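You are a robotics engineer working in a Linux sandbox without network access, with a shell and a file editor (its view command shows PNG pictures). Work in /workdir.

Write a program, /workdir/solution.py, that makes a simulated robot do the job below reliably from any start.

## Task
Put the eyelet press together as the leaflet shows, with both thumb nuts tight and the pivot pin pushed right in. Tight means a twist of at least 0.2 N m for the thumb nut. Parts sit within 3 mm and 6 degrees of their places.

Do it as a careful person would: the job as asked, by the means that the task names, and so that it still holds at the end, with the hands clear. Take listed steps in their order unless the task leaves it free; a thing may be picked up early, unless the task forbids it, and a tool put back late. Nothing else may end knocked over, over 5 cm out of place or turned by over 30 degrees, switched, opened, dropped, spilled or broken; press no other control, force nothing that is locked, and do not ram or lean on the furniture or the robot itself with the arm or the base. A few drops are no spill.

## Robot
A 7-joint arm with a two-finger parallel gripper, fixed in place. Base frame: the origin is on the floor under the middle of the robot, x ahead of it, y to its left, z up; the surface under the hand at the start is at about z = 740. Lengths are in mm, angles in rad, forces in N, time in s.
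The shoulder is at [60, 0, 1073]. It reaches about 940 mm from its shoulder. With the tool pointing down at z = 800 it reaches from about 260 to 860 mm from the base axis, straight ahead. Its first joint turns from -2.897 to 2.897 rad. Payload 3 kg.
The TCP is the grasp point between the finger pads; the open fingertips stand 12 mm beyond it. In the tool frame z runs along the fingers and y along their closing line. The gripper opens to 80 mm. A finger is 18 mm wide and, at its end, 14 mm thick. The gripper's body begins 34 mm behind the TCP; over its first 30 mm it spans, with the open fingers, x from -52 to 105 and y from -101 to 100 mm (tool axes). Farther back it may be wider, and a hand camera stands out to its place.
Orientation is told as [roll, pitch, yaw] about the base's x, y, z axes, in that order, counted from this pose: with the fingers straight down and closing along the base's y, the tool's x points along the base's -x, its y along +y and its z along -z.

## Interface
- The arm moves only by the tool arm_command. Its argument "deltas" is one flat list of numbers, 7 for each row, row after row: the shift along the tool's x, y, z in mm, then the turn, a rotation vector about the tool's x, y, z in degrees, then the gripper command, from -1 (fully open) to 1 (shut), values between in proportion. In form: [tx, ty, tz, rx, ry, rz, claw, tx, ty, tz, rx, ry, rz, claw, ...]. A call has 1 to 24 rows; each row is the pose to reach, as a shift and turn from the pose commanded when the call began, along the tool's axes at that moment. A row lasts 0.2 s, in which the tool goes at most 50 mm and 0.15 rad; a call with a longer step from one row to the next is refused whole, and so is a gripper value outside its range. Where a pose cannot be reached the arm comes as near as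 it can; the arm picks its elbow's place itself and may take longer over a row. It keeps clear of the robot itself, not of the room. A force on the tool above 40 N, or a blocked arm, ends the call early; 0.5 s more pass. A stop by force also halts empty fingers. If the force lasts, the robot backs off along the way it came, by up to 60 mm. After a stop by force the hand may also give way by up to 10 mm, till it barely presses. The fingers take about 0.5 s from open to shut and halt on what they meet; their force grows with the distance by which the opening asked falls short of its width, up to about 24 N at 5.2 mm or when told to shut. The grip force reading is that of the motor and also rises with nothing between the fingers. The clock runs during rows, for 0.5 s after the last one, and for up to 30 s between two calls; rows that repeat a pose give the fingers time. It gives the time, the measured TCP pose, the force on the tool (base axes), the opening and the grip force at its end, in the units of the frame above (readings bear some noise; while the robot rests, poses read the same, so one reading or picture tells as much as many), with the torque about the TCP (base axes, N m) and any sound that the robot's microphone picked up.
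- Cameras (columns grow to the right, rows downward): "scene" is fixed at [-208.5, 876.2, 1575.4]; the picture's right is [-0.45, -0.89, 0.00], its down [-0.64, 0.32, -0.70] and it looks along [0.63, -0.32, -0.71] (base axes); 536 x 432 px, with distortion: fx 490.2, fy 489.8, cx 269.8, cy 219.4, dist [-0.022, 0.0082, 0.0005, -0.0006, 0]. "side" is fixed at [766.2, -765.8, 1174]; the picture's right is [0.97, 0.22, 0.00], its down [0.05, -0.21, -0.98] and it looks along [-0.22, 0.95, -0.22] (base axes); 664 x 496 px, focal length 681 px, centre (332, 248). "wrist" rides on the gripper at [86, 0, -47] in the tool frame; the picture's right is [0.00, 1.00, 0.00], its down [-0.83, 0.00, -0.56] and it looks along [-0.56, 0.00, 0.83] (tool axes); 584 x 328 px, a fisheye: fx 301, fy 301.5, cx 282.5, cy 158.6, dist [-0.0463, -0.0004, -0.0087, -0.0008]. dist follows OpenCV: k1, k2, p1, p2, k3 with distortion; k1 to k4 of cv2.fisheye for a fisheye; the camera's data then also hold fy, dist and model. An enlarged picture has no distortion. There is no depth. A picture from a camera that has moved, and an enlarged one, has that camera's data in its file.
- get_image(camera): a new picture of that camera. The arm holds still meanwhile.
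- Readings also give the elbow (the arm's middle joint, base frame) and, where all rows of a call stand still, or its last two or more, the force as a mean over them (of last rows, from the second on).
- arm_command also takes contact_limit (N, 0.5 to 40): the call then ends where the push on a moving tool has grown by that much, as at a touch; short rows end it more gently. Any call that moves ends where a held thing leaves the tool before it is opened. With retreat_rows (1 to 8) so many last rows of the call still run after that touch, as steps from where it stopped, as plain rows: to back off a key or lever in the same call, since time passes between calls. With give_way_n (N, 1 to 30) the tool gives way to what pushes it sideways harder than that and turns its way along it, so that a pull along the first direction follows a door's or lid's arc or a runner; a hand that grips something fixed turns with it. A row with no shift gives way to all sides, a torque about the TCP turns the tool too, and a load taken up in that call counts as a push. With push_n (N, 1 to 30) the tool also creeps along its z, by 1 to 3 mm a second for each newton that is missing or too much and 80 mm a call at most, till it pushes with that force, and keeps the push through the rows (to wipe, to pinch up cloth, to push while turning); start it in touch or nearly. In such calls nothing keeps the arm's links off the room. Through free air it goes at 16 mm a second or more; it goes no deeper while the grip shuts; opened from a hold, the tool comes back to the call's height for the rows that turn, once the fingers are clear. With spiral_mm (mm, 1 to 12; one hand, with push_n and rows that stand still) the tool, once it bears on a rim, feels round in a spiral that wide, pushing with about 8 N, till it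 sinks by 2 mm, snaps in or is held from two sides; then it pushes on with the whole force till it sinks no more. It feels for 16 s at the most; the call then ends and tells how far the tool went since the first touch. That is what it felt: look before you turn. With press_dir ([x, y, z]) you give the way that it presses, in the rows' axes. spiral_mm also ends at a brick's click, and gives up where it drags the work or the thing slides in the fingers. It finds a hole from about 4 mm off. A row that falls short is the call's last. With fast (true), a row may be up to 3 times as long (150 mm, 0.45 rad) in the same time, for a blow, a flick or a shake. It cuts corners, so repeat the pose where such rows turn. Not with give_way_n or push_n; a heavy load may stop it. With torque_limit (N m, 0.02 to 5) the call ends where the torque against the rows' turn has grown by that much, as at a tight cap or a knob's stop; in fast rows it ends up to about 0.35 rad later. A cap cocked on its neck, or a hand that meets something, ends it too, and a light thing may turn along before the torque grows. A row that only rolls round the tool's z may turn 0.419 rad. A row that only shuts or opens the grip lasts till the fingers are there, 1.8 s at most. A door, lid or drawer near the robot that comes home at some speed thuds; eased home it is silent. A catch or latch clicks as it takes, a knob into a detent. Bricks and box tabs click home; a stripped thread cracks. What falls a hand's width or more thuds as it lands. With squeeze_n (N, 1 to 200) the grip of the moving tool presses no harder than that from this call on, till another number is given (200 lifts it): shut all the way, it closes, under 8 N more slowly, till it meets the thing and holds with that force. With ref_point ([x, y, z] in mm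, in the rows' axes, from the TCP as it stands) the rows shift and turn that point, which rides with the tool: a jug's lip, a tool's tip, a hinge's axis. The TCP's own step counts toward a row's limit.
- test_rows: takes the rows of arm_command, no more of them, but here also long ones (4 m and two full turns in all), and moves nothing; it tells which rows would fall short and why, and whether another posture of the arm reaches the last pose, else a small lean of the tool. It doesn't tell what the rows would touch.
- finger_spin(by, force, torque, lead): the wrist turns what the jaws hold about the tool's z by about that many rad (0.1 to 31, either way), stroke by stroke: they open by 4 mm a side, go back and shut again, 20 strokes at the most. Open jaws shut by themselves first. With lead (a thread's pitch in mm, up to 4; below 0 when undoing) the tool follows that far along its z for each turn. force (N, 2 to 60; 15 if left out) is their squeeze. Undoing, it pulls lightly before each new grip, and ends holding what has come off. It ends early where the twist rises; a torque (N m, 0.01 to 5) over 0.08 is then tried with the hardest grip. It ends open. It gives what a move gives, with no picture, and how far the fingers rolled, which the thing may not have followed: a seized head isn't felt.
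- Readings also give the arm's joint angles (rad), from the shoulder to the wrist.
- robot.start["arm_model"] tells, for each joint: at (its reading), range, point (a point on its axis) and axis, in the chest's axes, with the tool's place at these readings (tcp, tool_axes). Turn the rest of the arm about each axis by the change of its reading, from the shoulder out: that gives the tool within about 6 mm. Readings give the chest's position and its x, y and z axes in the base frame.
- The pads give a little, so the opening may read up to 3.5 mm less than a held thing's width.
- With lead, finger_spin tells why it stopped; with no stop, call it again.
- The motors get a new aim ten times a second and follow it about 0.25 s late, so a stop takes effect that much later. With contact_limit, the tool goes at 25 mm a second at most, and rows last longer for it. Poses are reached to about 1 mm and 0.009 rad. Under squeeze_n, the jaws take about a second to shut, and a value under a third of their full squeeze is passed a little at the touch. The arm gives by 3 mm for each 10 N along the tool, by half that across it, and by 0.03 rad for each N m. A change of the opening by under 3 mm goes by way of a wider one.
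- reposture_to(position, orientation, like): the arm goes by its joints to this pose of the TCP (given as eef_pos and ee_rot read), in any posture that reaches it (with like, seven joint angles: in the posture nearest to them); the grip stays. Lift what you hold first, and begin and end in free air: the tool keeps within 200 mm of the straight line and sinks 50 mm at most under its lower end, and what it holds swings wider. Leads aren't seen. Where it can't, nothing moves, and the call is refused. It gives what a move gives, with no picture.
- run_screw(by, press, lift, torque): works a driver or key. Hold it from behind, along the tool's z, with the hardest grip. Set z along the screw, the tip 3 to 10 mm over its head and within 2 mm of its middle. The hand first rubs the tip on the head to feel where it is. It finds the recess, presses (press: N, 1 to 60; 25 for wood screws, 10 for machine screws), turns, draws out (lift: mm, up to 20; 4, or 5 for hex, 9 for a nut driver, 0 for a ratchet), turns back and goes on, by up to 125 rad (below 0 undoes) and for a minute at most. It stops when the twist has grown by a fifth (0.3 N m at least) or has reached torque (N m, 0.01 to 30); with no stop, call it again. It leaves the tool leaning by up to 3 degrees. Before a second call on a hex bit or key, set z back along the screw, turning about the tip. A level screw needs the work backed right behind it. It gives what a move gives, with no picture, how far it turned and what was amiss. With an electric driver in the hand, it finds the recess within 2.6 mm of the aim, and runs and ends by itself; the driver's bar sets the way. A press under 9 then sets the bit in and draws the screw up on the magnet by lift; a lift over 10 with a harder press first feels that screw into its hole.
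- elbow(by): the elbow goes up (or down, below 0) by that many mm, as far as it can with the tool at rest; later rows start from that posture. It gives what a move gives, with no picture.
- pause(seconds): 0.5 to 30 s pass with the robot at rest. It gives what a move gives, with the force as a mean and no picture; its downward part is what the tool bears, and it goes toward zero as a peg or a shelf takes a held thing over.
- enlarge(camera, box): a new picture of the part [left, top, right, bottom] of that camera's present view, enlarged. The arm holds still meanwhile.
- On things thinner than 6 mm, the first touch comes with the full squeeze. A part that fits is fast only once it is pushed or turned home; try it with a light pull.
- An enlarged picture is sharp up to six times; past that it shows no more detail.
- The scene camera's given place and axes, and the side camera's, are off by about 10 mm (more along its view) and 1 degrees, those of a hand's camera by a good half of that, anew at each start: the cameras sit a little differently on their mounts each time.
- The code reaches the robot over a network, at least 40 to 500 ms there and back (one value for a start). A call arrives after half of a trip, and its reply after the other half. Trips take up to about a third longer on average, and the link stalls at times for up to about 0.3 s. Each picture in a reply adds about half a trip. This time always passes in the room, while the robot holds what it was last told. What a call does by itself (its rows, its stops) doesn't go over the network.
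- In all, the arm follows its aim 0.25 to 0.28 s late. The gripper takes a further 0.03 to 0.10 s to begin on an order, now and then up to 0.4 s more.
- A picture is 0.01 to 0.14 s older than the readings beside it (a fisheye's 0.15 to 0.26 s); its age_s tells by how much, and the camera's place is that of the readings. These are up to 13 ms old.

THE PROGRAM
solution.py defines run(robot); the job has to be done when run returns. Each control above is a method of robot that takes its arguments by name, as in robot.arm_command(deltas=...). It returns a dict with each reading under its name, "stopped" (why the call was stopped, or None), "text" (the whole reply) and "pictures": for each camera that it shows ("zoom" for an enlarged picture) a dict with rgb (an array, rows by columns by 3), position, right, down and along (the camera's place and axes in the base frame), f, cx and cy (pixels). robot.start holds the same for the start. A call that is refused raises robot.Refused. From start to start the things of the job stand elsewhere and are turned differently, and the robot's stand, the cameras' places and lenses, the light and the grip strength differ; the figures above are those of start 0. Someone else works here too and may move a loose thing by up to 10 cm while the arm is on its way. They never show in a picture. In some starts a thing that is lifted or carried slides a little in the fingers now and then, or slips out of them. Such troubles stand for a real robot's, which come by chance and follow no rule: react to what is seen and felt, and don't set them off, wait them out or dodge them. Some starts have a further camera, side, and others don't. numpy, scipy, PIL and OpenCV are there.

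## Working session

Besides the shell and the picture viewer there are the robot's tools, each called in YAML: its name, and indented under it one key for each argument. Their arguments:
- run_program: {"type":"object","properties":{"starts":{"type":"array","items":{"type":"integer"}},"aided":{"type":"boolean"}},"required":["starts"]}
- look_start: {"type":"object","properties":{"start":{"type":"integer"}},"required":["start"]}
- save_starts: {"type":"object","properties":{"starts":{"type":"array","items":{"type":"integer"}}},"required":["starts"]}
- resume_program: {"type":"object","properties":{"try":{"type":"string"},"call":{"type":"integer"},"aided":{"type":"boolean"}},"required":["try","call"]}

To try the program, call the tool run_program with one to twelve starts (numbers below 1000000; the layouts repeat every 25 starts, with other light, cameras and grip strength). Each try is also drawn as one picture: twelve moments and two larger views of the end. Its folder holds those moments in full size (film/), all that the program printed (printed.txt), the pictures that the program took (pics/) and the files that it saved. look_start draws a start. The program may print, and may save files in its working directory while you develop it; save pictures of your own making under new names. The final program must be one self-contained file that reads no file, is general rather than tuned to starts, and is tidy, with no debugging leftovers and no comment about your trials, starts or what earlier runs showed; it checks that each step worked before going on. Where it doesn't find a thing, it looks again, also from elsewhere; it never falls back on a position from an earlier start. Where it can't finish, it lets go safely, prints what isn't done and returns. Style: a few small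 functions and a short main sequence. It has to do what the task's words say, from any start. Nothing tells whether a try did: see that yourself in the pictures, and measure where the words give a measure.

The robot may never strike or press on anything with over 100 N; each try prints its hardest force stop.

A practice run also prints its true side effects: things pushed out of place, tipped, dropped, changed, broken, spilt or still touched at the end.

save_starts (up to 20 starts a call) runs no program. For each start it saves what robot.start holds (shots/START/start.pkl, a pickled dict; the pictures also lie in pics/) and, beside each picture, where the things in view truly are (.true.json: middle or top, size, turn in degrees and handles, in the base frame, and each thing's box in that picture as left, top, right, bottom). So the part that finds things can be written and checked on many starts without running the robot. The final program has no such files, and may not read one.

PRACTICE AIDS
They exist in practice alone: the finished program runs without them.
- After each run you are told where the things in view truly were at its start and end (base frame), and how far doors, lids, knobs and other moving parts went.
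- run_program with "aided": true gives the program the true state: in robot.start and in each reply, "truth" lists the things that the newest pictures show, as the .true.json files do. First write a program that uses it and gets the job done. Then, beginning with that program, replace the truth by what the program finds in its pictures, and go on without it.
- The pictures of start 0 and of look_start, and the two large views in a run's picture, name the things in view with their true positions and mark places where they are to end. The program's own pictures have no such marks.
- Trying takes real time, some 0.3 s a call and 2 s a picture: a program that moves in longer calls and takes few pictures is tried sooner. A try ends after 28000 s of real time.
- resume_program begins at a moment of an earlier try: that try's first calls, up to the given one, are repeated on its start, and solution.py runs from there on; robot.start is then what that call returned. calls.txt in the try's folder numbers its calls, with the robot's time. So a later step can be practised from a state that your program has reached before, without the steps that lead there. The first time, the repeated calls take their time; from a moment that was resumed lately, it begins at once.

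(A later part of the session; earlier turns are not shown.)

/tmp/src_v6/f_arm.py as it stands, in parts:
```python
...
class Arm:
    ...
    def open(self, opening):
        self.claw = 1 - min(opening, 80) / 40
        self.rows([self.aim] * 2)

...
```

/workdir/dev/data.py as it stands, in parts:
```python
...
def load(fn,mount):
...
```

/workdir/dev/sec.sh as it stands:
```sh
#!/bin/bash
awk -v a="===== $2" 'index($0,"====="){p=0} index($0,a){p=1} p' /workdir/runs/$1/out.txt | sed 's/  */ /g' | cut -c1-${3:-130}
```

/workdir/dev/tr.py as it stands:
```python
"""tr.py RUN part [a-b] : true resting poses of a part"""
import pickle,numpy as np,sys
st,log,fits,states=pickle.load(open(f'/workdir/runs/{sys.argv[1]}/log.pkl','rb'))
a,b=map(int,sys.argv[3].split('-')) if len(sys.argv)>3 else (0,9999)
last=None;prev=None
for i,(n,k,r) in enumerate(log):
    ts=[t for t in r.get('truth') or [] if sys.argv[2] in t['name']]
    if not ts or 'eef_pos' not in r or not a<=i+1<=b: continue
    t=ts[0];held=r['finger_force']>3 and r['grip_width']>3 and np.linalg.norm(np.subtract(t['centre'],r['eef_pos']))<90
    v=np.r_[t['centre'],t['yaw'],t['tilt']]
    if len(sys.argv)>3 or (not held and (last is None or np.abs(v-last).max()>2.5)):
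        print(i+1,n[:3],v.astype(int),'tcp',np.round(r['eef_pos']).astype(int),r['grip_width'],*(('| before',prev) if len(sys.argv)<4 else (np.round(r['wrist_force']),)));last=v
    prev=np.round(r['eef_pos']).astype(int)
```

run_program:
  starts: [87,88,89,90,91,92,93,94,95,96,97,98]
  aided: true

```text
start 87: the program ran to its end; ended at 2736 s after 1208 calls; force stops 0; side effects: none; picture: runs/022_start87/film.png
truly, at the start (base frame, mm): press base middle [646.0, 60.0, 801.0], turned -92.0 degrees; lower die middle [735.0, 37.0, 754.0], turned -179.0 degrees; edge gauge middle [554.0, 429.0, 769.0], turned 124.0 degrees; column block middle [535.0, 64.0, 767.0], turned 163.0 degrees; press head middle [673.0, 300.0, 780.0], turned 87.0 degrees; return spring middle [477.0, -304.0, 751.0], turned 125.0 degrees; press ram middle [400.0, -168.0, 750.0], turned -49.0 degrees; press lever middle [738.0, -219.0, 809.0], turned -90.0 degrees; pivot pin middle [665.0, -221.0, 752.0], turned -90.0 degrees; thumb nut middle [478.0, -158.0, 748.0], turned -11.0 degrees; thumb nut middle [561.0, -198.0, 752.0], turned 137.0 degrees; wide cream tray middle [663.0, 315.0, 746.0], turned -90.0 degrees
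truly, at the end (base frame, mm): press base middle [647.0, 60.0, 801.0], turned -93.0 degrees; lower die middle [650.0, 125.0, 775.0], turned 157.0 degrees; edge gauge middle [645.0, 27.0, 775.0], turned -93.0 degrees; column block middle [644.0, 1.0, 791.0], turned 87.0 degrees; press head middle [647.0, 50.0, 855.0], turned -93.0 degrees; return spring middle [651.0, 125.0, 856.0], turned -57.0 degrees; press ram middle [651.0, 124.0, 840.0], turned 6.0 degrees; press lever middle [649.0, 95.0, 929.0], turned -92.0 degrees; pivot pin middle [643.0, 90.0, 879.0], turned 85.0 degrees; thumb nut middle [645.0, 28.0, 853.0], turned 131.0 degrees; thumb nut middle [643.0, -27.0, 853.0], turned -11.0 degrees; wide cream tray middle [663.0, 315.0, 746.0], turned -90.0 degrees; narrow cream tray middle [663.0, -186.0, 762.0], turned -90.0 degrees; eyelet press leaflet middle [918.0, 380.0, 873.0], turned -90.0 degrees
gauge: it is not in the fingers
gauge: it is not in the fingers
column: it is not in the fingers
nut 1: it is not in the fingers
spring: it is not in the fingers
spring: it does not go in
ram: it is not in the fingers
lever: it is not in the fingers
pin: it is not in the fingers

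start 88: the program ran to its end; ended at 7187 s after 2470 calls; force stops 0; side effects: press die on the floor; press head was dropped, not set down; press column was dropped, not set down; press lever was dropped, not set down; picture: runs/022_start88/film.png
truly, at the start (base frame, mm): press base middle [512.0, 481.0, 801.0], turned -137.0 degrees; lower die middle [795.0, 259.0, 754.0], turned 175.0 degrees; edge gauge middle [196.0, 651.0, 769.0], turned -48.0 degrees; column block middle [453.0, 607.0, 767.0], turned 29.0 degrees; press head middle [287.0, 719.0, 780.0], turned -52.0 degrees; return spring middle [862.0, 324.0, 751.0], turned -135.0 degrees; press ram middle [745.0, 502.0, 749.0], turned 44.0 degrees; press lever middle [747.0, 367.0, 809.0], turned -45.0 degrees; pivot pin middle [697.0, 314.0, 752.0], turned -45.0 degrees; thumb nut middle [555.0, 247.0, 748.0], turned -89.0 degrees; thumb nut middle [750.0, 155.0, 748.0], turned 56.0 degrees; wide cream tray middle [287.0, 719.0, 746.0], turned -52.0 degrees
truly, at the end (base frame, mm): press base middle [512.0, 481.0, 801.0], turned -137.0 degrees; lower die middle [749.0, -290.0, 10.0], turned 82.0 degrees; edge gauge middle [488.0, 459.0, 775.0], turned -137.0 degrees; column block middle [468.0, 441.0, 791.0], turned -137.0 degrees; press head middle [505.0, 475.0, 855.0], turned -137.0 degrees; return spring middle [559.0, 525.0, 856.0], turned 64.0 degrees; press ram middle [560.0, 526.0, 840.0], turned 131.0 degrees; press lever middle [894.0, 357.0, 749.0], turned -66.0 degrees; pivot pin middle [697.0, 315.0, 752.0], turned -45.0 degrees; thumb nut middle [489.0, 459.0, 853.0], turned -158.0 degrees; thumb nut middle [449.0, 422.0, 853.0], turned 16.0 degrees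; narrow cream tray middle [670.0, 339.0, 762.0], turned -45.0 degrees
die: it is not in the fingers
die: it is no longer where it was
die: it is no longer where it was
die: it is no longer where it was
die: it is no longer where it was
die: it is no longer where it was
die: it is no longer where it was
die: it is no longer where it was
die: it is no longer where it was
die: it is no longer where it was
die: it is no longer where it was
die: it is no longer where it was
Not done: die
column: it is not in the fingers
head: it is not in the fingers
spring: it is not in the fingers
spring: it is no longer where it was
spring: it is no longer where it was
ram: it is not in the fingers
lever: there is no way to hold it
lever: there is no way to hold it
lever: there is no way to hold it
lever: there is no way to hold it
lever: there is no way to hold it
lever: there is no way to hold it
lever: there is no way to hold it
lever: there is no way to hold it
lever: there is no way to hold it
lever: there is no way to hold it
lever: there is no way to hold it
lever: there is no way to hold it
Not done: lever

start 89: the program ran to its end; ended at 1946 s after 932 calls; force stops 0; side effects: none; picture: runs/022_start89/film.png
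truly, at the start (base frame, mm): press base middle [461.0, 427.0, 801.0], turned 54.0 degrees; lower die middle [625.0, 202.0, 754.0], turned -101.0 degrees; edge gauge middle [609.0, 567.0, 757.0], turned 80.0 degrees; column block middle [422.0, 650.0, 771.0], turned -62.0 degrees; press head middle [331.0, 657.0, 780.0], turned -54.0 degrees; return spring middle [528.0, 344.0, 751.0], turned -157.0 degrees; press ram middle [686.0, 85.0, 749.0], turned 77.0 degrees; press lever middle [783.0, 331.0, 809.0], turned -45.0 degrees; pivot pin middle [732.0, 279.0, 752.0], turned -45.0 degrees; thumb nut middle [623.0, 320.0, 752.0], turned -48.0 degrees; thumb nut middle [720.0, 201.0, 752.0], turned -168.0 degrees; narrow cream tray middle [706.0, 303.0, 762.0], turned -45.0 degrees
truly, at the end (base frame, mm): press base middle [462.0, 427.0, 801.0], turned 54.0 degrees; lower die middle [423.0, 374.0, 775.0], turned 170.0 degrees; edge gauge middle [481.0, 453.0, 775.0], turned 54.0 degrees; column block middle [496.0, 475.0, 791.0], turned -126.0 degrees; press head middle [467.0, 434.0, 855.0], turned 54.0 degrees; return spring middle [423.0, 374.0, 856.0], turned 89.0 degrees; press ram middle [423.0, 374.0, 840.0], turned 155.0 degrees; press lever middle [440.0, 398.0, 929.0], turned 54.0 degrees; pivot pin middle [449.0, 399.0, 879.0], turned 54.0 degrees; thumb nut middle [480.0, 452.0, 853.0], turned -111.0 degrees; thumb nut middle [512.0, 497.0, 853.0], turned 8.0 degrees; narrow cream tray middle [706.0, 303.0, 762.0], turned -45.0 degrees; wide cream tray middle [331.0, 657.0, 746.0], turned -54.0 degrees
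column: it is not in the fingers
nut 2: it is not in the fingers
spring: it is not in the fingers
ram: it is not in the fingers
lever: it is not in the fingers
pin: it is not in the fingers

start 90: the program ran to its end; ended at 1773 s after 743 calls; force stops 0; side effects: none; picture: runs/022_start90/film.png
truly, at the start (base frame, mm): press base middle [548.0, 417.0, 801.0], turned -52.0 degrees; lower die middle [722.0, 448.0, 754.0], turned 84.0 degrees; edge gauge middle [373.0, 616.0, 761.0], turned -56.0 degrees; column block middle [443.0, 677.0, 771.0], turned 151.0 degrees; press head middle [249.0, 545.0, 776.0], turned -38.0 degrees; return spring middle [568.0, 215.0, 751.0], turned -72.0 degrees; press ram middle [698.0, 224.0, 753.0], turned -132.0 degrees; press lever middle [818.0, 296.0, 809.0], turned -45.0 degrees; pivot pin middle [768.0, 243.0, 752.0], turned -45.0 degrees; thumb nut middle [689.0, 176.0, 752.0], turned 143.0 degrees; thumb nut middle [744.0, 150.0, 752.0], turned -12.0 degrees; wide cream tray middle [388.0, 621.0, 746.0], turned -45.0 degrees
truly, at the end (base frame, mm): press base middle [548.0, 417.0, 801.0], turned -52.0 degrees; lower die middle [508.0, 468.0, 775.0], turned -29.0 degrees; edge gauge middle [568.0, 392.0, 775.0], turned -52.0 degrees; column block middle [585.0, 370.0, 791.0], turned 128.0 degrees; press head middle [554.0, 410.0, 855.0], turned -52.0 degrees; return spring middle [508.0, 469.0, 856.0], turned 23.0 degrees; press ram middle [508.0, 469.0, 840.0], turned 36.0 degrees; press lever middle [526.0, 445.0, 929.0], turned -52.0 degrees; pivot pin middle [525.0, 437.0, 879.0], turned -51.0 degrees; thumb nut middle [567.0, 392.0, 853.0], turned 150.0 degrees; thumb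 nut middle [601.0, 349.0, 853.0], turned -54.0 degrees; wide cream tray middle [388.0, 621.0, 746.0], turned -45.0 degrees; narrow cream tray middle [741.0, 267.0, 762.0], turned -45.0 degrees; eyelet press leaflet middle [524.0, 850.0, 873.0], turned -45.0 degrees
head: it is not in the fingers
lever: it is not in the fingers
pin: it is not in the fingers

start 91: the program ran to its end; ended at 2196 s after 1017 calls; force stops 0; side effects: none; picture: runs/022_start91/film.png
truly, at the start (base frame, mm): press base middle [557.0, 501.0, 801.0], turned -45.0 degrees; lower die middle [865.0, 215.0, 754.0], turned -30.0 degrees; edge gauge middle [346.0, 558.0, 767.0], turned 121.0 degrees; column block middle [660.0, 609.0, 767.0], turned 170.0 degrees; press head middle [386.0, 716.0, 780.0], turned 133.0 degrees; return spring middle [742.0, 385.0, 755.0], turned -113.0 degrees; press ram middle [586.0, 356.0, 756.0], turned -96.0 degrees; press lever middle [818.0, 367.0, 809.0], turned -45.0 degrees; pivot pin middle [768.0, 314.0, 752.0], turned -45.0 degrees; thumb nut middle [682.0, 158.0, 748.0], turned 76.0 degrees; thumb nut middle [774.0, 197.0, 748.0], turned 95.0 degrees
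truly, at the end (base frame, mm): press base middle [557.0, 501.0, 801.0], turned -45.0 degrees; lower die middle [511.0, 548.0, 775.0], turned -71.0 degrees; edge gauge middle [580.0, 478.0, 775.0], turned -45.0 degrees; column block middle [598.0, 459.0, 791.0], turned -45.0 degrees; press head middle [563.0, 494.0, 855.0], turned -45.0 degrees; return spring middle [511.0, 548.0, 856.0], turned 175.0 degrees; press ram middle [511.0, 548.0, 840.0], turned 97.0 degrees; press lever middle [532.0, 527.0, 929.0], turned -45.0 degrees; pivot pin middle [531.0, 518.0, 879.0], turned -45.0 degrees; thumb nut middle [579.0, 479.0, 853.0], turned -143.0 degrees; thumb nut middle [618.0, 440.0, 853.0], turned 113.0 degrees; narrow cream tray middle [741.0, 338.0, 762.0], turned -45.0 degrees; wide cream tray middle [376.0, 707.0, 746.0], turned -44.0 degrees
die: it is not in the fingers
die: it is not in the fingers
gauge: it is not in the fingers
nut 1: it is not in the fingers
ram: it is not in the fingers
lever: it is not in the fingers
pin: it is not in the fingers

start 92: the program ran to its end; ended at 1902 s after 911 calls; force stops 0; side effects: none; picture: runs/022_start92/film.png
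truly, at the start (base frame, mm): press base middle [499.0, 443.0, 801.0], turned -31.0 degrees; lower die middle [722.0, 360.0, 758.0], turned -66.0 degrees; edge gauge middle [287.0, 630.0, 769.0], turned 45.0 degrees; column block middle [401.0, 768.0, 771.0], turned -44.0 degrees; press head middle [388.0, 698.0, 780.0], turned -43.0 degrees; return spring middle [720.0, 547.0, 751.0], turned -6.0 degrees; press ram middle [640.0, 521.0, 749.0], turned -136.0 degrees; press lever middle [818.0, 367.0, 809.0], turned -45.0 degrees; pivot pin middle [768.0, 314.0, 752.0], turned -45.0 degrees; thumb nut middle [619.0, 323.0, 752.0], turned -132.0 degrees; thumb nut middle [734.0, 239.0, 752.0], turned -135.0 degrees
truly, at the end (base frame, mm): press base middle [500.0, 443.0, 801.0], turned -31.0 degrees; lower die middle [444.0, 477.0, 775.0], turned -176.0 degrees; edge gauge middle [528.0, 426.0, 775.0], turned -31.0 degrees; column block middle [550.0, 412.0, 791.0], turned 149.0 degrees; press head middle [508.0, 438.0, 855.0], turned -32.0 degrees; return spring middle [444.0, 477.0, 856.0], turned -89.0 degrees; press ram middle [445.0, 477.0, 840.0], turned 68.0 degrees; press lever middle [469.0, 461.0, 929.0], turned -32.0 degrees; pivot pin middle [471.0, 453.0, 879.0], turned -33.0 degrees; thumb nut middle [527.0, 426.0, 853.0], turned -160.0 degrees; thumb nut middle [574.0, 398.0, 853.0], turned 117.0 degrees; wide cream tray middle [387.0, 698.0, 746.0], turned -43.0 degrees; narrow cream tray middle [741.0, 338.0, 762.0], turned -45.0 degrees
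gauge: it is not in the fingers
column: it is not in the fingers
column: it is not in the fingers
head: it is not in the fingers
nut 2: it is not in the fingers
lever: it is not in the fingers

start 93: the program ran to its end; ended at 4699 s after 1731 calls; force stops 1, the hardest at 40 N; side effects: none; picture: runs/022_start93/film.png
truly, at the start (base frame, mm): press base middle [588.0, 425.0, 801.0], turned -160.0 degrees; lower die middle [638.0, 160.0, 754.0], turned 52.0 degrees; edge gauge middle [273.0, 614.0, 769.0], turned 100.0 degrees; column block middle [476.0, 625.0, 771.0], turned -48.0 degrees; press head middle [400.0, 596.0, 780.0], turned -48.0 degrees; return spring middle [720.0, 277.0, 755.0], turned 65.0 degrees; press ram middle [811.0, 208.0, 758.0], turned -170.0 degrees; press lever middle [818.0, 296.0, 809.0], turned -45.0 degrees; pivot pin middle [768.0, 244.0, 752.0], turned -45.0 degrees; thumb nut middle [589.0, 197.0, 748.0], turned -59.0 degrees; thumb nut middle [801.0, 90.0, 748.0], turned 96.0 degrees
truly, at the end (base frame, mm): press base middle [588.0, 425.0, 801.0], turned -160.0 degrees; lower die middle [649.0, 447.0, 775.0], turned 95.0 degrees; edge gauge middle [558.0, 413.0, 775.0], turned -161.0 degrees; column block middle [532.0, 404.0, 791.0], turned -160.0 degrees; press head middle [579.0, 421.0, 855.0], turned -160.0 degrees; return spring middle [649.0, 446.0, 856.0], turned 98.0 degrees; press ram middle [649.0, 447.0, 840.0], turned 144.0 degrees; press lever middle [866.0, 272.0, 773.0], turned -130.0 degrees; pivot pin middle [768.0, 244.0, 752.0], turned -45.0 degrees; thumb nut middle [558.0, 414.0, 853.0], turned 11.0 degrees; thumb nut middle [507.0, 395.0, 853.0], turned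 -159.0 degrees; narrow cream tray middle [741.0, 267.0, 762.0], turned -45.0 degrees
column: it is not in the fingers
head: it is not in the fingers
nut 1: it is not in the fingers
spring: it is not in the fingers
ram: it is not in the fingers
lever: it is not in the fingers
lever: it is no longer where it was
lever: it is no longer where it was
lever: it is no longer where it was
lever: it is not to be seen
lever: it is not to be seen
lever: it is not to be seen
lever: it is not to be seen
lever: it is not to be seen
lever: it is not to be seen
lever: it is not to be seen
lever: it is not to be seen
Not done: lever

start 94: the program ran to its end; ended at 3559 s after 1461 calls; force stops 0; side effects: none; picture: runs/022_start94/film.png
truly, at the start (base frame, mm): press base middle [704.0, -89.0, 801.0], turned -77.0 degrees; lower die middle [573.0, -177.0, 754.0], turned 178.0 degrees; edge gauge middle [572.0, 274.0, 769.0], turned 115.0 degrees; column block middle [496.0, 144.0, 767.0], turned -171.0 degrees; press head middle [663.0, 165.0, 780.0], turned -90.0 degrees; return spring middle [867.0, -282.0, 751.0], turned -62.0 degrees; press ram middle [494.0, -161.0, 750.0], turned -38.0 degrees; press lever middle [738.0, -370.0, 809.0], turned -90.0 degrees; pivot pin middle [665.0, -371.0, 752.0], turned -90.0 degrees; thumb nut middle [618.0, -322.0, 752.0], turned 124.0 degrees; thumb nut middle [636.0, -407.0, 752.0], turned -98.0 degrees; wide cream tray middle [663.0, 165.0, 746.0], turned -90.0 degrees
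truly, at the end (base frame, mm): press base middle [704.0, -88.0, 801.0], turned -77.0 degrees; lower die middle [689.0, -25.0, 775.0], turned -41.0 degrees; edge gauge middle [712.0, -120.0, 775.0], turned -77.0 degrees; column block middle [717.0, -146.0, 791.0], turned 102.0 degrees; press head middle [706.0, -98.0, 855.0], turned -77.0 degrees; return spring middle [904.0, -316.0, 752.0], turned -131.0 degrees; press ram middle [433.0, 78.0, 750.0], turned 36.0 degrees; press lever middle [697.0, -54.0, 929.0], turned -78.0 degrees; pivot pin middle [691.0, -61.0, 879.0], turned -78.0 degrees; thumb nut middle [711.0, -119.0, 853.0], turned 129.0 degrees; thumb nut middle [723.0, -173.0, 853.0], turned 149.0 degrees; narrow cream tray middle [663.0, -335.0, 762.0], turned -90.0 degrees; wide cream tray middle [663.0, 166.0, 746.0], turned -90.0 degrees; eyelet press leaflet middle [918.0, 230.0, 873.0], turned -90.0 degrees
die: it is not in the fingers
head: it is not in the fingers
nut 1: it is not in the fingers
spring: it is not in the fingers
spring: there is no way to hold it
spring: there is no way to hold it
spring: there is no way to hold it
spring: there is no way to hold it
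spring: there is no way to hold it
spring: there is no way to hold it
spring: there is no way to hold it
spring: there is no way to hold it
spring: there is no way to hold it
spring: there is no way to hold it
spring: there is no way to hold it
Not done: spring
ram: it went past its seat
ram: it went past its seat
ram: it went past its seat
ram: it went past its seat
ram: it went past its seat
ram: it went past its seat
ram: it went past its seat
ram: it went past its seat
ram: it went past its seat
ram: it went past its seat
ram: it went past its seat
ram: it went past its seat
Not done: ram

start 95: the program ran to its end; ended at 1930 s after 972 calls; force stops 0; side effects: none; picture: runs/022_start95/film.png
truly, at the start (base frame, mm): press base middle [625.0, 495.0, 801.0], turned -103.0 degrees; lower die middle [643.0, 296.0, 758.0], turned 5.0 degrees; edge gauge middle [475.0, 386.0, 757.0], turned -68.0 degrees; column block middle [433.0, 760.0, 771.0], turned 119.0 degrees; press head middle [286.0, 567.0, 776.0], turned 131.0 degrees; return spring middle [607.0, 232.0, 751.0], turned -83.0 degrees; press ram middle [787.0, 215.0, 753.0], turned -178.0 degrees; press lever middle [854.0, 331.0, 809.0], turned -45.0 degrees; pivot pin middle [803.0, 279.0, 752.0], turned -45.0 degrees; thumb nut middle [700.0, 141.0, 748.0], turned -66.0 degrees; thumb nut middle [741.0, 100.0, 748.0], turned 146.0 degrees
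truly, at the end (base frame, mm): press base middle [625.0, 495.0, 801.0], turned -103.0 degrees; lower die middle [640.0, 558.0, 775.0], turned -102.0 degrees; edge gauge middle [617.0, 463.0, 775.0], turned -103.0 degrees; column block middle [611.0, 437.0, 791.0], turned 77.0 degrees; press head middle [623.0, 486.0, 855.0], turned -103.0 degrees; return spring middle [640.0, 559.0, 856.0], turned -179.0 degrees; press ram middle [640.0, 558.0, 840.0], turned 176.0 degrees; press lever middle [633.0, 530.0, 929.0], turned -104.0 degrees; pivot pin middle [625.0, 525.0, 879.0], turned -103.0 degrees; thumb nut middle [618.0, 464.0, 853.0], turned -7.0 degrees; thumb nut middle [605.0, 410.0, 853.0], turned -123.0 degrees; wide cream tray middle [429.0, 664.0, 746.0], turned -46.0 degrees; eyelet press leaflet middle [571.0, 878.0, 873.0], turned -45.0 degrees; narrow cream tray middle [776.0, 303.0, 762.0], turned -45.0 degrees
die: it is not in the fingers
gauge: it is not in the fingers
head: it is not in the fingers
nut 1: it is not in the fingers
spring: it is not in the fingers

start 96: the program ran to its end; ended at 5615 s after 2475 calls; force stops 0; side effects: none; picture: runs/022_start96/film.png
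truly, at the start (base frame, mm): press base middle [466.0, 383.0, 801.0], turned 46.0 degrees; lower die middle [701.0, 267.0, 758.0], turned -123.0 degrees; edge gauge middle [359.0, 563.0, 768.0], turned -51.0 degrees; column block middle [409.0, 679.0, 771.0], turned 140.0 degrees; press head middle [653.0, 546.0, 776.0], turned 59.0 degrees; return spring middle [687.0, 473.0, 751.0], turned 127.0 degrees; press ram middle [532.0, 298.0, 749.0], turned 47.0 degrees; press lever middle [854.0, 332.0, 809.0], turned -45.0 degrees; pivot pin middle [803.0, 279.0, 752.0], turned -45.0 degrees; thumb nut middle [709.0, 320.0, 752.0], turned 142.0 degrees; thumb nut middle [725.0, 129.0, 748.0], turned -76.0 degrees
truly, at the end (base frame, mm): press base middle [466.0, 384.0, 801.0], turned 46.0 degrees; lower die middle [420.0, 336.0, 775.0], turned 162.0 degrees; edge gauge middle [488.0, 407.0, 775.0], turned 46.0 degrees; column block middle [507.0, 426.0, 791.0], turned 46.0 degrees; press head middle [473.0, 390.0, 855.0], turned 46.0 degrees; return spring middle [420.0, 336.0, 856.0], turned 78.0 degrees; press ram middle [421.0, 337.0, 840.0], turned -80.0 degrees; press lever middle [441.0, 358.0, 929.0], turned 46.0 degrees; pivot pin middle [725.0, -84.0, 748.0], turned 61.0 degrees; thumb nut middle [526.0, 446.0, 853.0], turned -105.0 degrees; thumb nut middle [488.0, 406.0, 853.0], turned -77.0 degrees
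head: it is not in the fingers
nut 2: it is not in the fingers
ram: it is not in the fingers
ram: it does not go in
pin: it is not in the fingers
pin: there is no way to hold it
pin: there is no way to hold it
pin: there is no way to hold it
pin: there is no way to hold it
pin: there is no way to hold it
pin: there is no way to hold it
pin: there is no way to hold it
pin: there is no way to hold it
pin: there is no way to hold it
pin: there is no way to hold it
pin: there is no way to hold it
Not done: pin

start 97: the program ran to its end; ended at 2240 s after 1028 calls; force stops 0; side effects: none; picture: runs/022_start97/film.png
truly, at the start (base frame, mm): press base middle [407.0, 457.0, 801.0], turned -156.0 degrees; lower die middle [635.0, 436.0, 758.0], turned 70.0 degrees; edge gauge middle [287.0, 584.0, 769.0], turned 18.0 degrees; column block middle [561.0, 607.0, 767.0], turned 61.0 degrees; press head middle [299.0, 719.0, 780.0], turned -43.0 degrees; return spring middle [600.0, 551.0, 751.0], turned 65.0 degrees; press ram middle [809.0, 435.0, 750.0], turned -96.0 degrees; press lever middle [747.0, 373.0, 809.0], turned -45.0 degrees; pivot pin middle [697.0, 320.0, 752.0], turned -45.0 degrees; thumb nut middle [622.0, 179.0, 748.0], turned 20.0 degrees; thumb nut middle [758.0, 208.0, 748.0], turned 70.0 degrees
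truly, at the end (base frame, mm): press base middle [407.0, 456.0, 801.0], turned -157.0 degrees; lower die middle [467.0, 482.0, 775.0], turned 84.0 degrees; edge gauge middle [378.0, 443.0, 775.0], turned -157.0 degrees; column block middle [353.0, 433.0, 791.0], turned 23.0 degrees; press head middle [399.0, 452.0, 855.0], turned -157.0 degrees; return spring middle [467.0, 482.0, 856.0], turned 58.0 degrees; press ram middle [468.0, 481.0, 840.0], turned 42.0 degrees; press lever middle [441.0, 470.0, 929.0], turned -157.0 degrees; pivot pin middle [432.0, 473.0, 879.0], turned -157.0 degrees; thumb nut middle [378.0, 444.0, 853.0], turned -55.0 degrees; thumb nut middle [328.0, 422.0, 853.0], turned -82.0 degrees; narrow cream tray middle [670.0, 344.0, 762.0], turned -45.0 degrees; wide cream tray middle [299.0, 719.0, 746.0], turned -43.0 degrees
head: it is not in the fingers
nut 2: it is not in the fingers
spring: it is not in the fingers
pin: it is not in the fingers

start 98: the program ran to its end; ended at 9000 s after 4209 calls; force stops 0; side effects: none; picture: runs/022_start98/film.png
truly, at the start (base frame, mm): press base middle [601.0, -40.0, 801.0], turned -90.0 degrees; lower die middle [641.0, -385.0, 758.0], turned -63.0 degrees; edge gauge middle [650.0, 196.0, 761.0], turned -97.0 degrees; column block middle [738.0, 185.0, 771.0], turned -90.0 degrees; press head middle [495.0, 270.0, 776.0], turned -107.0 degrees; return spring middle [737.0, 18.0, 751.0], turned 147.0 degrees; press ram middle [506.0, -323.0, 750.0], turned -171.0 degrees; press lever middle [738.0, -319.0, 809.0], turned -90.0 degrees; pivot pin middle [665.0, -321.0, 752.0], turned -90.0 degrees; thumb nut middle [569.0, -298.0, 752.0], turned 37.0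 degrees; thumb nut middle [623.0, -441.0, 748.0], turned 106.0 degrees; narrow cream tray middle [663.0, -285.0, 762.0], turned -90.0 degrees; wide cream tray middle [663.0, 215.0, 746.0], turned -90.0 degrees
truly, at the end (base frame, mm): press base middle [601.0, -40.0, 801.0], turned -90.0 degrees; lower die middle [601.0, 25.0, 775.0], turned -31.0 degrees; edge gauge middle [601.0, -73.0, 775.0], turned -90.0 degrees; column block middle [601.0, -99.0, 791.0], turned -90.0 degrees; press head middle [601.0, -50.0, 855.0], turned -91.0 degrees; return spring middle [627.0, 7.0, 769.0], turned 115.0 degrees; press ram middle [602.0, 25.0, 828.0], turned 171.0 degrees; press lever middle [601.0, -5.0, 929.0], turned -91.0 degrees; pivot pin middle [595.0, -11.0, 879.0], turned 89.0 degrees; thumb nut middle [601.0, -72.0, 853.0], turned 61.0 degrees; thumb nut middle [601.0, -127.0, 853.0], turned 102.0 degrees; narrow cream tray middle [663.0, -285.0, 762.0], turned -90.0 degrees; wide cream tray middle [661.0, 215.0, 746.0], turned -90.0 degrees
die: it is not in the fingers
gauge: it is not in the fingers
column: it is not in the fingers
nut 1: it is not in the fingers
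spring: it is not in the fingers
spring: it is not in the fingers
spring: it is not to be seen
spring: it is not to be seen
spring: it is not to be seen
spring: it is not to be seen
spring: it is not to be seen
spring: it is not to be seen
spring: it is not to be seen
spring: it is not to be seen
spring: it is not to be seen
spring: it is not to be seen
Not done: spring
ram: it is not in the fingers
ram: it is not to be seen
ram: it is not to be seen
ram: it is not to be seen
ram: it is not to be seen
ram: it is not to be seen
ram: it is not to be seen
ram: it is not to be seen
ram: it is not to be seen
ram: it is not to be seen
ram: it is not to be seen
ram: it is not to be seen
Not done: ram
pin: it is not in the fingers
```

```bash
cd /workdir; sh dev/sec.sh 022_start96 pin 200 | head -24; python dev/tr.py 022_start96 pin; echo; sh dev/sec.sh 022_start98 spring 200 | head -44;  python dev/tr.py 022_start98 spring
```

```text
919 1955s ===== pin real 2815
926 1966s [98] locate pin score 0.54 moved [ 0.23 -0.07 0.62] [0.01 0.08 0.22]
926 1966s plan pin seat cost 5.75 1.78 2.08 slant (0, 0) 6.0 16.0 at [-10.83 0. 15.91] z [ 0.98 0. -0.17] x [-0.17 0. -0.98]
930 1988s [99] last pin score 0.54 moved [-0.56 0.01 -0. ] [ 0. -0. 0.11]
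934 1998s down [ 0.24 -0.74 0.38]
936 2002s lifted 16.0 14.5 30.0
938 2006s TROUBLE CHAOS drop pin 60 -17.8
940 2009s TROUBLE pin it is not in the fingers
949 2024s [100] locate pin score 0.03 moved [ 4.06 4.64 -5.89] [ 12.6 -13.99 1.61]
956 2041s search pin [(0.13, 860, 321, 744), (0.13, 909, 290, 747), (0.13, 864, 326, 748), (0.1, 851, 335, 754), (0.1, 643, 274, 750), (0.09, 867, 318, 754), (0.08, 775, 450, 762), (0.06, 772, 411, 75
959 2048s [101] identify pin score 0.28 at [862.01 323.98 758.64]
963 2058s [102] identify pin score 0.31 at [922.1 308.91 751.27]
967 2066s [103] identify pin score 0.2 at [843.83 329.12 766.64]
971 2075s [104] identify pin score 0.14 at [633.61 284.08 764.43]
975 2084s [105] identify pin score 0.22 at [835.47 330.92 777.68]
979 2093s [106] identify pin score 0.05 at [783.14 453.84 764.45]
983 2099s [107] identify pin score 0.29 at [797.67 404.41 745.25]
991 2115s [108] locate pin score 0.12 moved [ -5.4 -10.97 -4.84] [ 13. -35.73 30.64]
1007 2142s search leaflet [(0.26, 489, 817, 739), (0.17, 464, 842, 739), (0.15, 495, 817, 739), (0.14, 465, 783, 739)]
1007 2142s search narrow tray [(0.35, 777, 303, 739), (0.27, 775, 300, 739), (0.22, 418, 657, 739), (0.22, 420, 655, 739)]
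1007 2142s search wide tray [(0.46, 410, 666, 739), (0.38, 410, 666, 739), (0.23, 414, 668, 739), (0.23, 785, 292, 743)]
1007 2142s search pin [(0.3, 475, 831, 747), (0.26, 463, 841, 748), (0.24, 489, 814, 748), (0.22, 379, 924, 749), (0.12, 253, 673, 759), (0.1, 408, 509, 753), (0.09, 865, 318, 756), (0.08, 777, 415, 7
1010 2167s [109] identify pin score 0.22 at [474.7 830.93 748.36]
1014 2176s [110] identify pin score 0.23 at [464.77 840.05 749.28]
1 rep [803 279 752 -45  90] tcp [ 588  -81 1052] 80.1 | before None
939 arm [794  42 748  62  90] tcp [785 265 863] 80.3 | before [785 265 864]
940 arm [728 -79 748  61  90] tcp [785 265 863] 0.1 | before [785 265 863]
941 arm [725 -84 748  61  90] tcp [786 265 930] 0.1 | before [785 265 863]

653 1432s ===== spring real 2254
660 1443s [65] locate spring score 0.46 moved [-0.22 -0.08 -0.01] [-0. -0. 0.53]
660 1443s plan spring seat cost 2.81 0.09 0.54 slant (0, 0) 6.0 23.3 at [ 1.22 0. 18.89] z [-0.17 0. -0.98] x [-0.98 0. 0.17]
665 1456s [66] last spring score 0.48 moved [ 0.71 -0.15 -0.01] [-0. -0. -3.22]
669 1466s down [ 0.83 -0.65 0.74]
671 1470s lifted 23.3 23.0 32.1
673 1474s TROUBLE spring it is not in the fingers
680 1485s [67] seated spring score 0.09 moved [-0.68 1.01 -1.69] [0.42 0.26 0.03]
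683 1488s [68] press head score 0.37 moved [-0.34 -0.22 -0. ] [-0. -0. -0.84]
689 1498s [69] seated spring score 0.08 moved [-0.52 0.2 -1.33] [-0.5 -0.07 -0.02]
695 1506s [70] locate spring score 0.08 moved [-0.56 0.19 -2.04] [ 0. -0. 0.33]
701 1518s search spring [(0.31, 729, 3, 752), (0.27, 711, 15, 753), (0.23, 710, 3, 753), (0.22, 724, 19, 753), (0.2, 647, -305, 743), (0.18, 723, 7, 739), (0.16, 671, -297, 743), (0.12, 813, 235, 739)
704 1526s [71] identify spring score 0.33 at [722.42 7.44 752.45]
708 1534s [72] identify spring score 0.14 at [ 654.62 -319.67 752.42]
712 1541s [73] identify spring score 0.08 at [ 669.31 -308.81 753.34]
716 1547s [74] identify spring score 0.01 at [824.51 228.53 753.35]
724 1560s [75] locate spring score 0.33 moved [-0.36 -0.2 -0.23] [-0.58 -0.88 -3.02]
724 1560s plan spring seat cost 4.11 0.42 8.46 slant (0, 0) 6.0 23.3 at [11. 0. 12.] z [-1. 0. -0.] x [-0. 0. 1.]
728 1582s [76] last spring score 0.34 moved [ 0.39 -0.5 0. ] [ 0. 0. -1.95]
732 1591s down [-0.24 -0.64 0.37]
734 1595s lifted 23.3 21.9 31.9
736 1600s TROUBLE spring it is not in the fingers
745 1615s [77] locate spring score 0.0 moved [-1.18 0.72 -0.76] [0.44 0.48 6.44]
752 1629s search spring [(0.23, 645, -303, 743), (0.19, 668, -294, 743), (0.17, 642, -293, 743), (0.15, 633, -307, 754), (0.14, 676, -308, 752), (0.12, 731, -194, 743), (0.12, 654, -312, 751), (0.08, 
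755 1638s [78] identify spring score 0.14 at [ 654.17 -319.46 752.52]
759 1645s [79] identify spring score 0.08 at [ 653.55 -310.65 753.12]
763 1650s [80] identify spring score 0.12 at [ 647. -319.59 752.92]
767 1656s [81] identify spring score 0.02 at [ 731.5 -183.61 753.42]
771 1662s [82] identify spring score 0.08 at [ 666.53 -321.77 753.39]
787 1680s search leaflet [(0.21, 825, 279, 739), (0.2, 817, 382, 739), (0.13, 827, 280, 739), (0.12, 826, 442, 739)]
787 1680s search narrow tray [(0.38, 663, -284, 739), (0.27, 663, -284, 739), (0.2, 660, 234, 739), (0.19, 663, 200, 739)]
787 1680s search wide tray [(0.47, 660, 215, 739), (0.4, 660, 215, 739), (0.24, 665, 213, 739), (0.23, 698, 215, 739)]
787 1680s search lever [(0.23, 739, -324, 744), (0.06, 757, -339, 744)]
787 1680s search ram [(0.32, 501, -296, 751), (0.14, 824, 356, 756), (0.1, 775, -322, 752)]
787 1680s search pin [(0.37, 659, -320, 750), (0.24, 824, 363, 748), (0.22, 823, 301, 750), (0.2, 824, 346, 749)]
787 1680s search spring [(0.13, 757, -212, 754), (0.12, 819, 325, 739), (0.11, 554, 106, 743), (0.1, 645, -322, 743), (0.1, 826, 91, 751), (0.09, 554, -380, 743), (0.05, 596, -219, 751)]
790 1714s [83] identify spring score 0.0 at [ 771.44 -215.88 753.38]
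794 1721s [84] identify spring score 0.07 at [820.75 322.39 750.39]
799 1730s [85] identify spring score 0.08 at [548.78 108.67 754.5 ]
803 1738s [86] identify spring score 0.15 at [ 646.15 -328.79 758.68]
807 1748s [87] identify spring score 0.05 at [831.84 85.15 753.43]
811 1756s [88] identify spring score 0.06 at [ 550.38 -383.36 754.52]
815 1762s [89] identify spring score 0.04 at [ 591.98 -215.31 752.77]
832 1785s search spring [(0.16, 824, 87, 756), (0.12, 757, -212, 754), (0.09, 645, -321, 743), (0.08, 554, -376, 743), (0.08, 552, 104, 743), (0.07, 554, -189, 743)]
1 rep [737  18 751 147   0] tcp [ 544 -250 1059] 80.2 | before None
673 rep [720   8 752  57  90] tcp [602  26 930] 0.0 | before [739  18 930]
736 rep [627   7 769 115   0] tcp [574  31 944] 0.3 | before [720   8 990]
```

View /workdir/runs/022_start93/film.png

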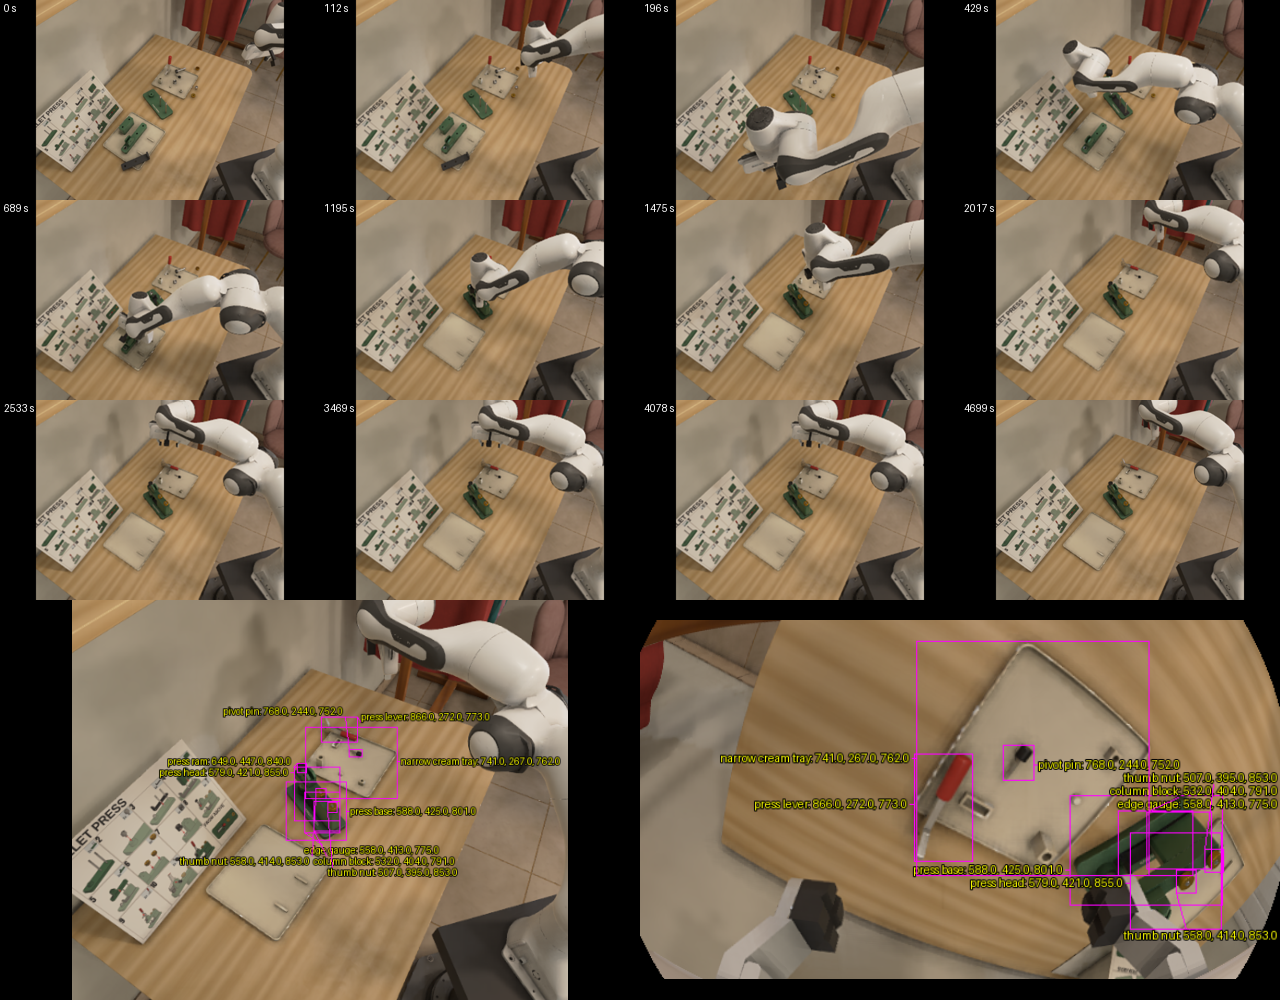

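```bash
cd /workdir && sh dev/sec.sh 022_start93 lever 180 | head -50; python dev/tr.py 022_start93 lever; grep -n "     >" runs/022_start93/out.txt | grep -v torque | cut -c1-200
```

```text
856 1875s ===== lever real 2961
862 1885s [90] locate lever score 0.42 moved [-0.11 -0.33 -0.01] [ 0.01 -0. 0.15]
862 1885s plan lever seat cost 2.4 0.22 0.12 slant (0, 0) 6.0 20.9 at [ 18.75 -0.51 116.63] z [ 0.13 0.17 -0.98] x [0.86 0.47 0.19]
865 1897s [91] last lever score 0.28 moved [-0.08 -0.11 0.02] [ 0. -0. -0.18]
871 1909s down [-0. 0.89 0.18]
873 1913s lifted 20.9 20.2 29.4
875 1917s TROUBLE CHAOS drop lever 60 38.55
877 1920s TROUBLE lever it is not in the fingers
885 1934s [92] locate lever score 0.24 moved [ 24.11 -31.94 -49.35] [-89.64 -94.12 80.61]
891 1960s search lever [(0.12, 903, 325, 750), (0.09, 900, 323, 744), (0.07, 812, 307, 743), (0.06, 913, 335, 748), (0.06, 838, 208, 738), (0.06, 889, 304, 750), (0.06, 788, 157, 7
894 1972s [93] identify lever score 0.14 at [847.36 223.76 803.41]
897 1986s [94] identify lever score 0.14 at [880.2 259.06 750.67]
900 1997s [95] identify lever score 0.02 at [836.43 268.21 807.6 ]
903 2006s [96] identify lever score 0.26 at [854.28 283.43 761.3 ]
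906 2018s [97] identify lever score 0.16 at [840.73 211.71 804.45]
921 2041s search leaflet [(0.28, 455, 783, 738), (0.23, 383, 856, 738), (0.17, 434, 801, 738)]
921 2041s search narrow tray [(0.38, 739, 267, 739), (0.24, 739, 267, 739), (0.19, 411, 587, 738), (0.19, 385, 610, 739)]
921 2041s search wide tray [(0.41, 400, 598, 738), (0.41, 398, 596, 739), (0.26, 405, 596, 738), (0.23, 403, 598, 738)]
921 2041s search pin [(0.38, 762, 239, 750), (0.19, 822, 290, 750), (0.12, 367, 733, 752), (0.1, 340, 707, 749)]
921 2041s search lever [(0.14, 910, 318, 743), (0.13, 906, 322, 747), (0.08, 893, 306, 749), (0.07, 884, 295, 768), (0.06, 891, 315, 746)]
924 2075s [98] identify lever score 0.14 at [841.77 212.68 813.34]
927 2089s [99] identify lever score 0.17 at [857.7 281.52 761.55]
930 2101s [100] identify lever score 0.15 at [878.31 263.51 753.06]
946 2133s search lever [(0.12, 909, 318, 744), (0.11, 908, 316, 748), (0.08, 892, 306, 755), (0.07, 923, 327, 746)]
950 2157s [101] identify lever score 0.15 at [850.72 281.98 750.21]
953 2166s [102] identify lever score 0.15 at [877.01 263.14 748.8 ]
965 2185s search lever [(0.12, 908, 320, 752), (0.11, 908, 316, 749), (0.07, 921, 326, 741), (0.07, 886, 331, 733), (0.06, 910, 318, 749), (0.06, 900, 310, 731), (0.05, 890, 332, 7
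968 2215s [103] identify lever score 0.15 at [878.07 263.09 753.27]
971 2229s [104] identify lever score 0.19 at [874.35 269.56 754.12]
971 2229s [105] survey {'base': [587, 426, 801], 'die': [649, 448, 775], 'gauge': [557, 415, 774], 'column': [532, 406, 791], 'head': [579, 422, 854], 'nut 1': [558, 415, 852], 'nu
971 2229s plan lever seat cost 5.11 1.35 5.93 slant (0, 0) 6.0 20.9 at [ 25.83 -11.09 114.8 ] z [-0.52 0.85 -0.09] x [0.09 0.15 0.98]
974 2248s [106] last lever score 0.12 moved [0.41 0.61 0.03] [0. 0. 0.14]
974 2248s TROUBLE lever it is no longer where it was
981 2258s [107] locate lever score 0.19 moved [ 0.1 -0.12 1.72] [-0.29 -1.76 -0.32]
987 2283s search lever [(0.1, 901, 324, 753), (0.08, 843, 218, 741), (0.08, 886, 314, 744), (0.08, 904, 322, 743), (0.07, 835, 211, 741), (0.07, 879, 341, 743), (0.06, 826, 196, 73
990 2296s [108] identify lever score 0.15 at [838.85 216.15 805.5 ]
993 2309s [109] identify lever score 0.19 at [851.89 282.58 755.41]
996 2323s [110] identify lever score 0.22 at [875.57 267.57 751.37]
1011 2349s search leaflet [(0.28, 455, 783, 738), (0.21, 382, 852, 738), (0.16, 436, 799, 738)]
1011 2349s search narrow tray [(0.36, 739, 267, 739), (0.24, 408, 585, 739), (0.19, 385, 610, 738), (0.18, 410, 582, 738)]
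1011 2349s search wide tray [(0.43, 400, 598, 739), (0.41, 398, 596, 738), (0.23, 403, 598, 738), (0.2, 750, 256, 743)]
1011 2349s search pin [(0.36, 762, 239, 751), (0.19, 816, 288, 749), (0.19, 826, 288, 750), (0.14, 351, 713, 750)]
1011 2349s search lever [(0.14, 909, 318, 743), (0.12, 906, 322, 747), (0.06, 881, 296, 770)]
1014 2380s [111] identify lever score 0.15 at [850.53 282.47 749.64]
1017 2392s [112] identify lever score 0.14 at [833.8 211.26 805.46]
1033 2422s search lever [(0.12, 909, 319, 754), (0.11, 909, 318, 742), (0.09, 912, 332, 761), (0.08, 893, 305, 755), (0.07, 910, 318, 748), (0.06, 902, 341, 739), (0.06, 778, 166, 
1036 2447s [113] identify lever score 0.16 at [879.18 261.74 754.5 ]
1039 2460s [114] identify lever score 0.14 at [852.19 282.94 754.25]
1042 2471s [115] identify lever score 0.14 at [834.68 211.95 805.46]
1045 2480s [116] identify lever score 0.14 at [808.49 186.21 805.46]
1 rep [818 296 809 -45   0] tcp [ 659  -40 1100] 80.0 | before None
876 arm [ 866  272  773 -130   83] tcp [834 278 961] 79.8 | before [836 279 960]
```

```bash
cd /workdir && python - <<'EOF'
import pickle
st,log,fits,states=pickle.load(open('/workdir/runs/022_start93/log.pkl','rb'))
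for i,(n,k,r) in enumerate(log):
    s=r.get('stopped') or ''
    if s and 'torque grew' not in s: print(i+1,n,s[:200],r['eef_pos'],r['wrist_force'],{a:b for a,b in k.items() if a!='deltas'})
EOF
grep -n "40 N\|force on" runs/022_start93/out.txt | cut -c1-300; echo; sh dev/sec.sh 022_start88 lever 180 | head -16; python dev/tr.py 022_start88 lever;  python dev/tr.py 022_start88 die; echo; sh dev/sec.sh 022_start94 spring 180 | head -20; python dev/tr.py 022_start94 spring
```

```text
80 arm_command stopped in row 1: the force on the tool passed its limit at 40 N (the readings are from after the stop); the commanded pose is now the measured one [649.5, 448.2, 786.7] [0.4, -1.2, 0.3] {}
197 arm_command stopped in row 12: the force on the tool changed by as much as was asked; the commanded pose now lies on the row's line, as far along as the tool got [604.8, 10.7, 766.9] [0.5, 0.1, -2.7] {'contact_limit': 2.5}
229 arm_command stopped in row 11: the force on the tool changed by as much as was asked; the commanded pose now lies on the row's line, as far along as the tool got [468.5, 182.6, 822.6] [-0.6, -0.3, -4.4] {'contact_limit': 2.5}
417 arm_command stopped in row 11: the force on the tool changed by as much as was asked; the commanded pose now lies on the row's line, as far along as the tool got [564.1, 3.8, 764.0] [0.6, -0.2, -0.3] {'contact_limit': 2.5}
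803 arm_command stopped in row 11: the force on the tool changed by as much as was asked; the commanded pose now lies on the row's line, as far along as the tool got [573.0, -8.3, 757.3] [-0.6, 0.0, 0.5] {'contact_limit': 2.5}

2397 6746s ===== lever real 9865
2403 6754s [385] locate lever score 0.53 moved [ 1.32 -3.85 -0.45] [-0.71 0.33 1.94]
2403 6754s plan lever seat cost 2.86 inf 0.08 slant (0, 0) 6.0 20.9 at [ 19.66 0. 116.65] z [-0.17 0. -0.98] x [-0.49 0.87 0.09]
2403 6754s TROUBLE lever there is no way to hold it
2409 6794s [386] locate lever score 0.53 moved [ 0.12 -0.1 -0.04] [ 0.02 0.09 -0.02]
2409 6794s plan lever seat cost 2.86 inf 0.08 slant (0, 0) 6.0 20.9 at [ 19.66 0. 116.65] z [-0.17 0. -0.98] x [-0.49 0.87 0.09]
2409 6794s TROUBLE lever there is no way to hold it
2415 6830s [387] locate lever score 0.53 moved [ 0.02 -0.05 0.07] [-0.24 -0.04 -0.04]
2415 6830s plan lever seat cost 2.86 inf 0.08 slant (0, 0) 6.0 20.9 at [ 19.66 0. 116.65] z [-0.17 0. -0.98] x [-0.49 0.87 0.09]
2415 6830s TROUBLE lever there is no way to hold it
2421 6866s [388] locate lever score 0.5 moved [-0.42 -0.09 0.25] [-0.03 -0.13 0.07]
2421 6866s plan lever seat cost 2.86 inf 0.08 slant (0, 0) 6.0 20.9 at [ 19.66 0. 116.65] z [-0.17 0. -0.98] x [-0.49 0.87 0.09]
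2421 6866s TROUBLE lever there is no way to hold it
2427 6903s [389] locate lever score 0.53 moved [ 0.23 0.3 -0.49] [ 0.51 0.2 -0.01]
2427 6903s plan lever seat cost 2.86 inf 0.08 slant (0, 0) 6.0 20.9 at [ 19.66 0. 116.65] z [-0.17 0. -0.98] x [-0.49 0.87 0.09]
2427 6903s TROUBLE lever there is no way to hold it
1 rep [747 367 809 -45   0] tcp [ 641  160 1100] 80.3 | before None
1937 arm [893 361 749 -68  86] tcp [ 766  350 1021] 79.9 | before [ 766  350 1021]
2236 arm [894 357 749 -66  86] tcp [869 302 989] 21.9 | before [869 304 806]
1 rep [795 259 754 175   0] tcp [ 641  160 1100] 80.3 | before None
67 arm [668  38 750 -99  91] tcp [797 259 926] 79.9 | before [797 259 926]
68 arm [ 714 -253  109  -50   40] tcp [797 259 926] 0.0 | before [797 259 926]
69 arm [ 748 -295   10   82   91] tcp [797 259 930] 0.0 | before [797 259 926]
70 arm [ 749 -290   10   82   91] tcp [797 259 930] 79.6 | before [797 259 930]

583 1203s ===== spring real 1796
590 1214s [55] locate spring score 0.43 moved [ 0.04 -0.46 -0.01] [-0. 0. 1.55]
590 1214s plan spring seat cost 2.79 2.41 1.73 slant (0, 0) 6.0 23.3 at [ 2.39 0. 18.58] z [-0.34 0. -0.94] x [-0.94 0. 0.34]
595 1230s [56] last spring score 0.51 moved [-0.08 -0.2 -0.02] [-0. 0. 2.81]
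601 1242s down [-0.15 0.45 1.09]
603 1246s lifted 23.3 22.4 28.9
605 1250s TROUBLE CHAOS drop spring 60 19.09
607 1253s TROUBLE spring it is not in the fingers
616 1272s [57] locate spring score 0.21 moved [ 21.98 -19.73 -0.14] [ -30.68 -15.73 -149.24]
623 1289s search spring [(0.32, 910, -322, 751), (0.27, 895, -308, 752), (0.2, 769, 238, 752), (0.18, 909, -305, 750), (0.16, 685, 34, 739), (0.15, 905, -317, 739), (0.12, 984, 2, 
626 1298s [58] identify spring score 0.46 at [ 903.31 -314.57 752.42]
634 1311s [59] locate spring score 0.42 moved [ 0.4 -0.72 -1.01] [ 0.27 -0.55 0.31]
634 1311s plan spring seat cost 2.2 inf 3.1 slant (0, 0) 6.0 23.3 at [ 0. 0. 15.] z [ 0. 0. -1.] x [-1. 0. 0.]
634 1311s TROUBLE spring there is no way to hold it
642 1352s [60] locate spring score 0.42 moved [ 0.22 -0.17 0.24] [-0.41 -0.81 0.05]
642 1352s plan spring seat cost 2.2 inf 3.1 slant (0, 0) 6.0 23.3 at [ 0. 0. 15.] z [ 0. 0. -1.] x [-1. 0. 0.]
642 1352s TROUBLE spring there is no way to hold it
650 1394s [61] locate spring score 0.43 moved [ 0.05 0.18 -0.07] [ 0.93 -0.08 -0.29]
650 1394s plan spring seat cost 2.2 inf 3.1 slant (0, 0) 6.0 23.3 at [ 0. 0. 15.] z [ 0. 0. -1.] x [-1. 0. 0.]
650 1394s TROUBLE spring there is no way to hold it
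1 rep [ 867 -282  751  -62    0] tcp [ 549 -367 1100] 79.9 | before None
606 arm [ 904 -316  752 -131   90] tcp [ 865 -282  859] 79.9 | before [ 865 -282  858]
```

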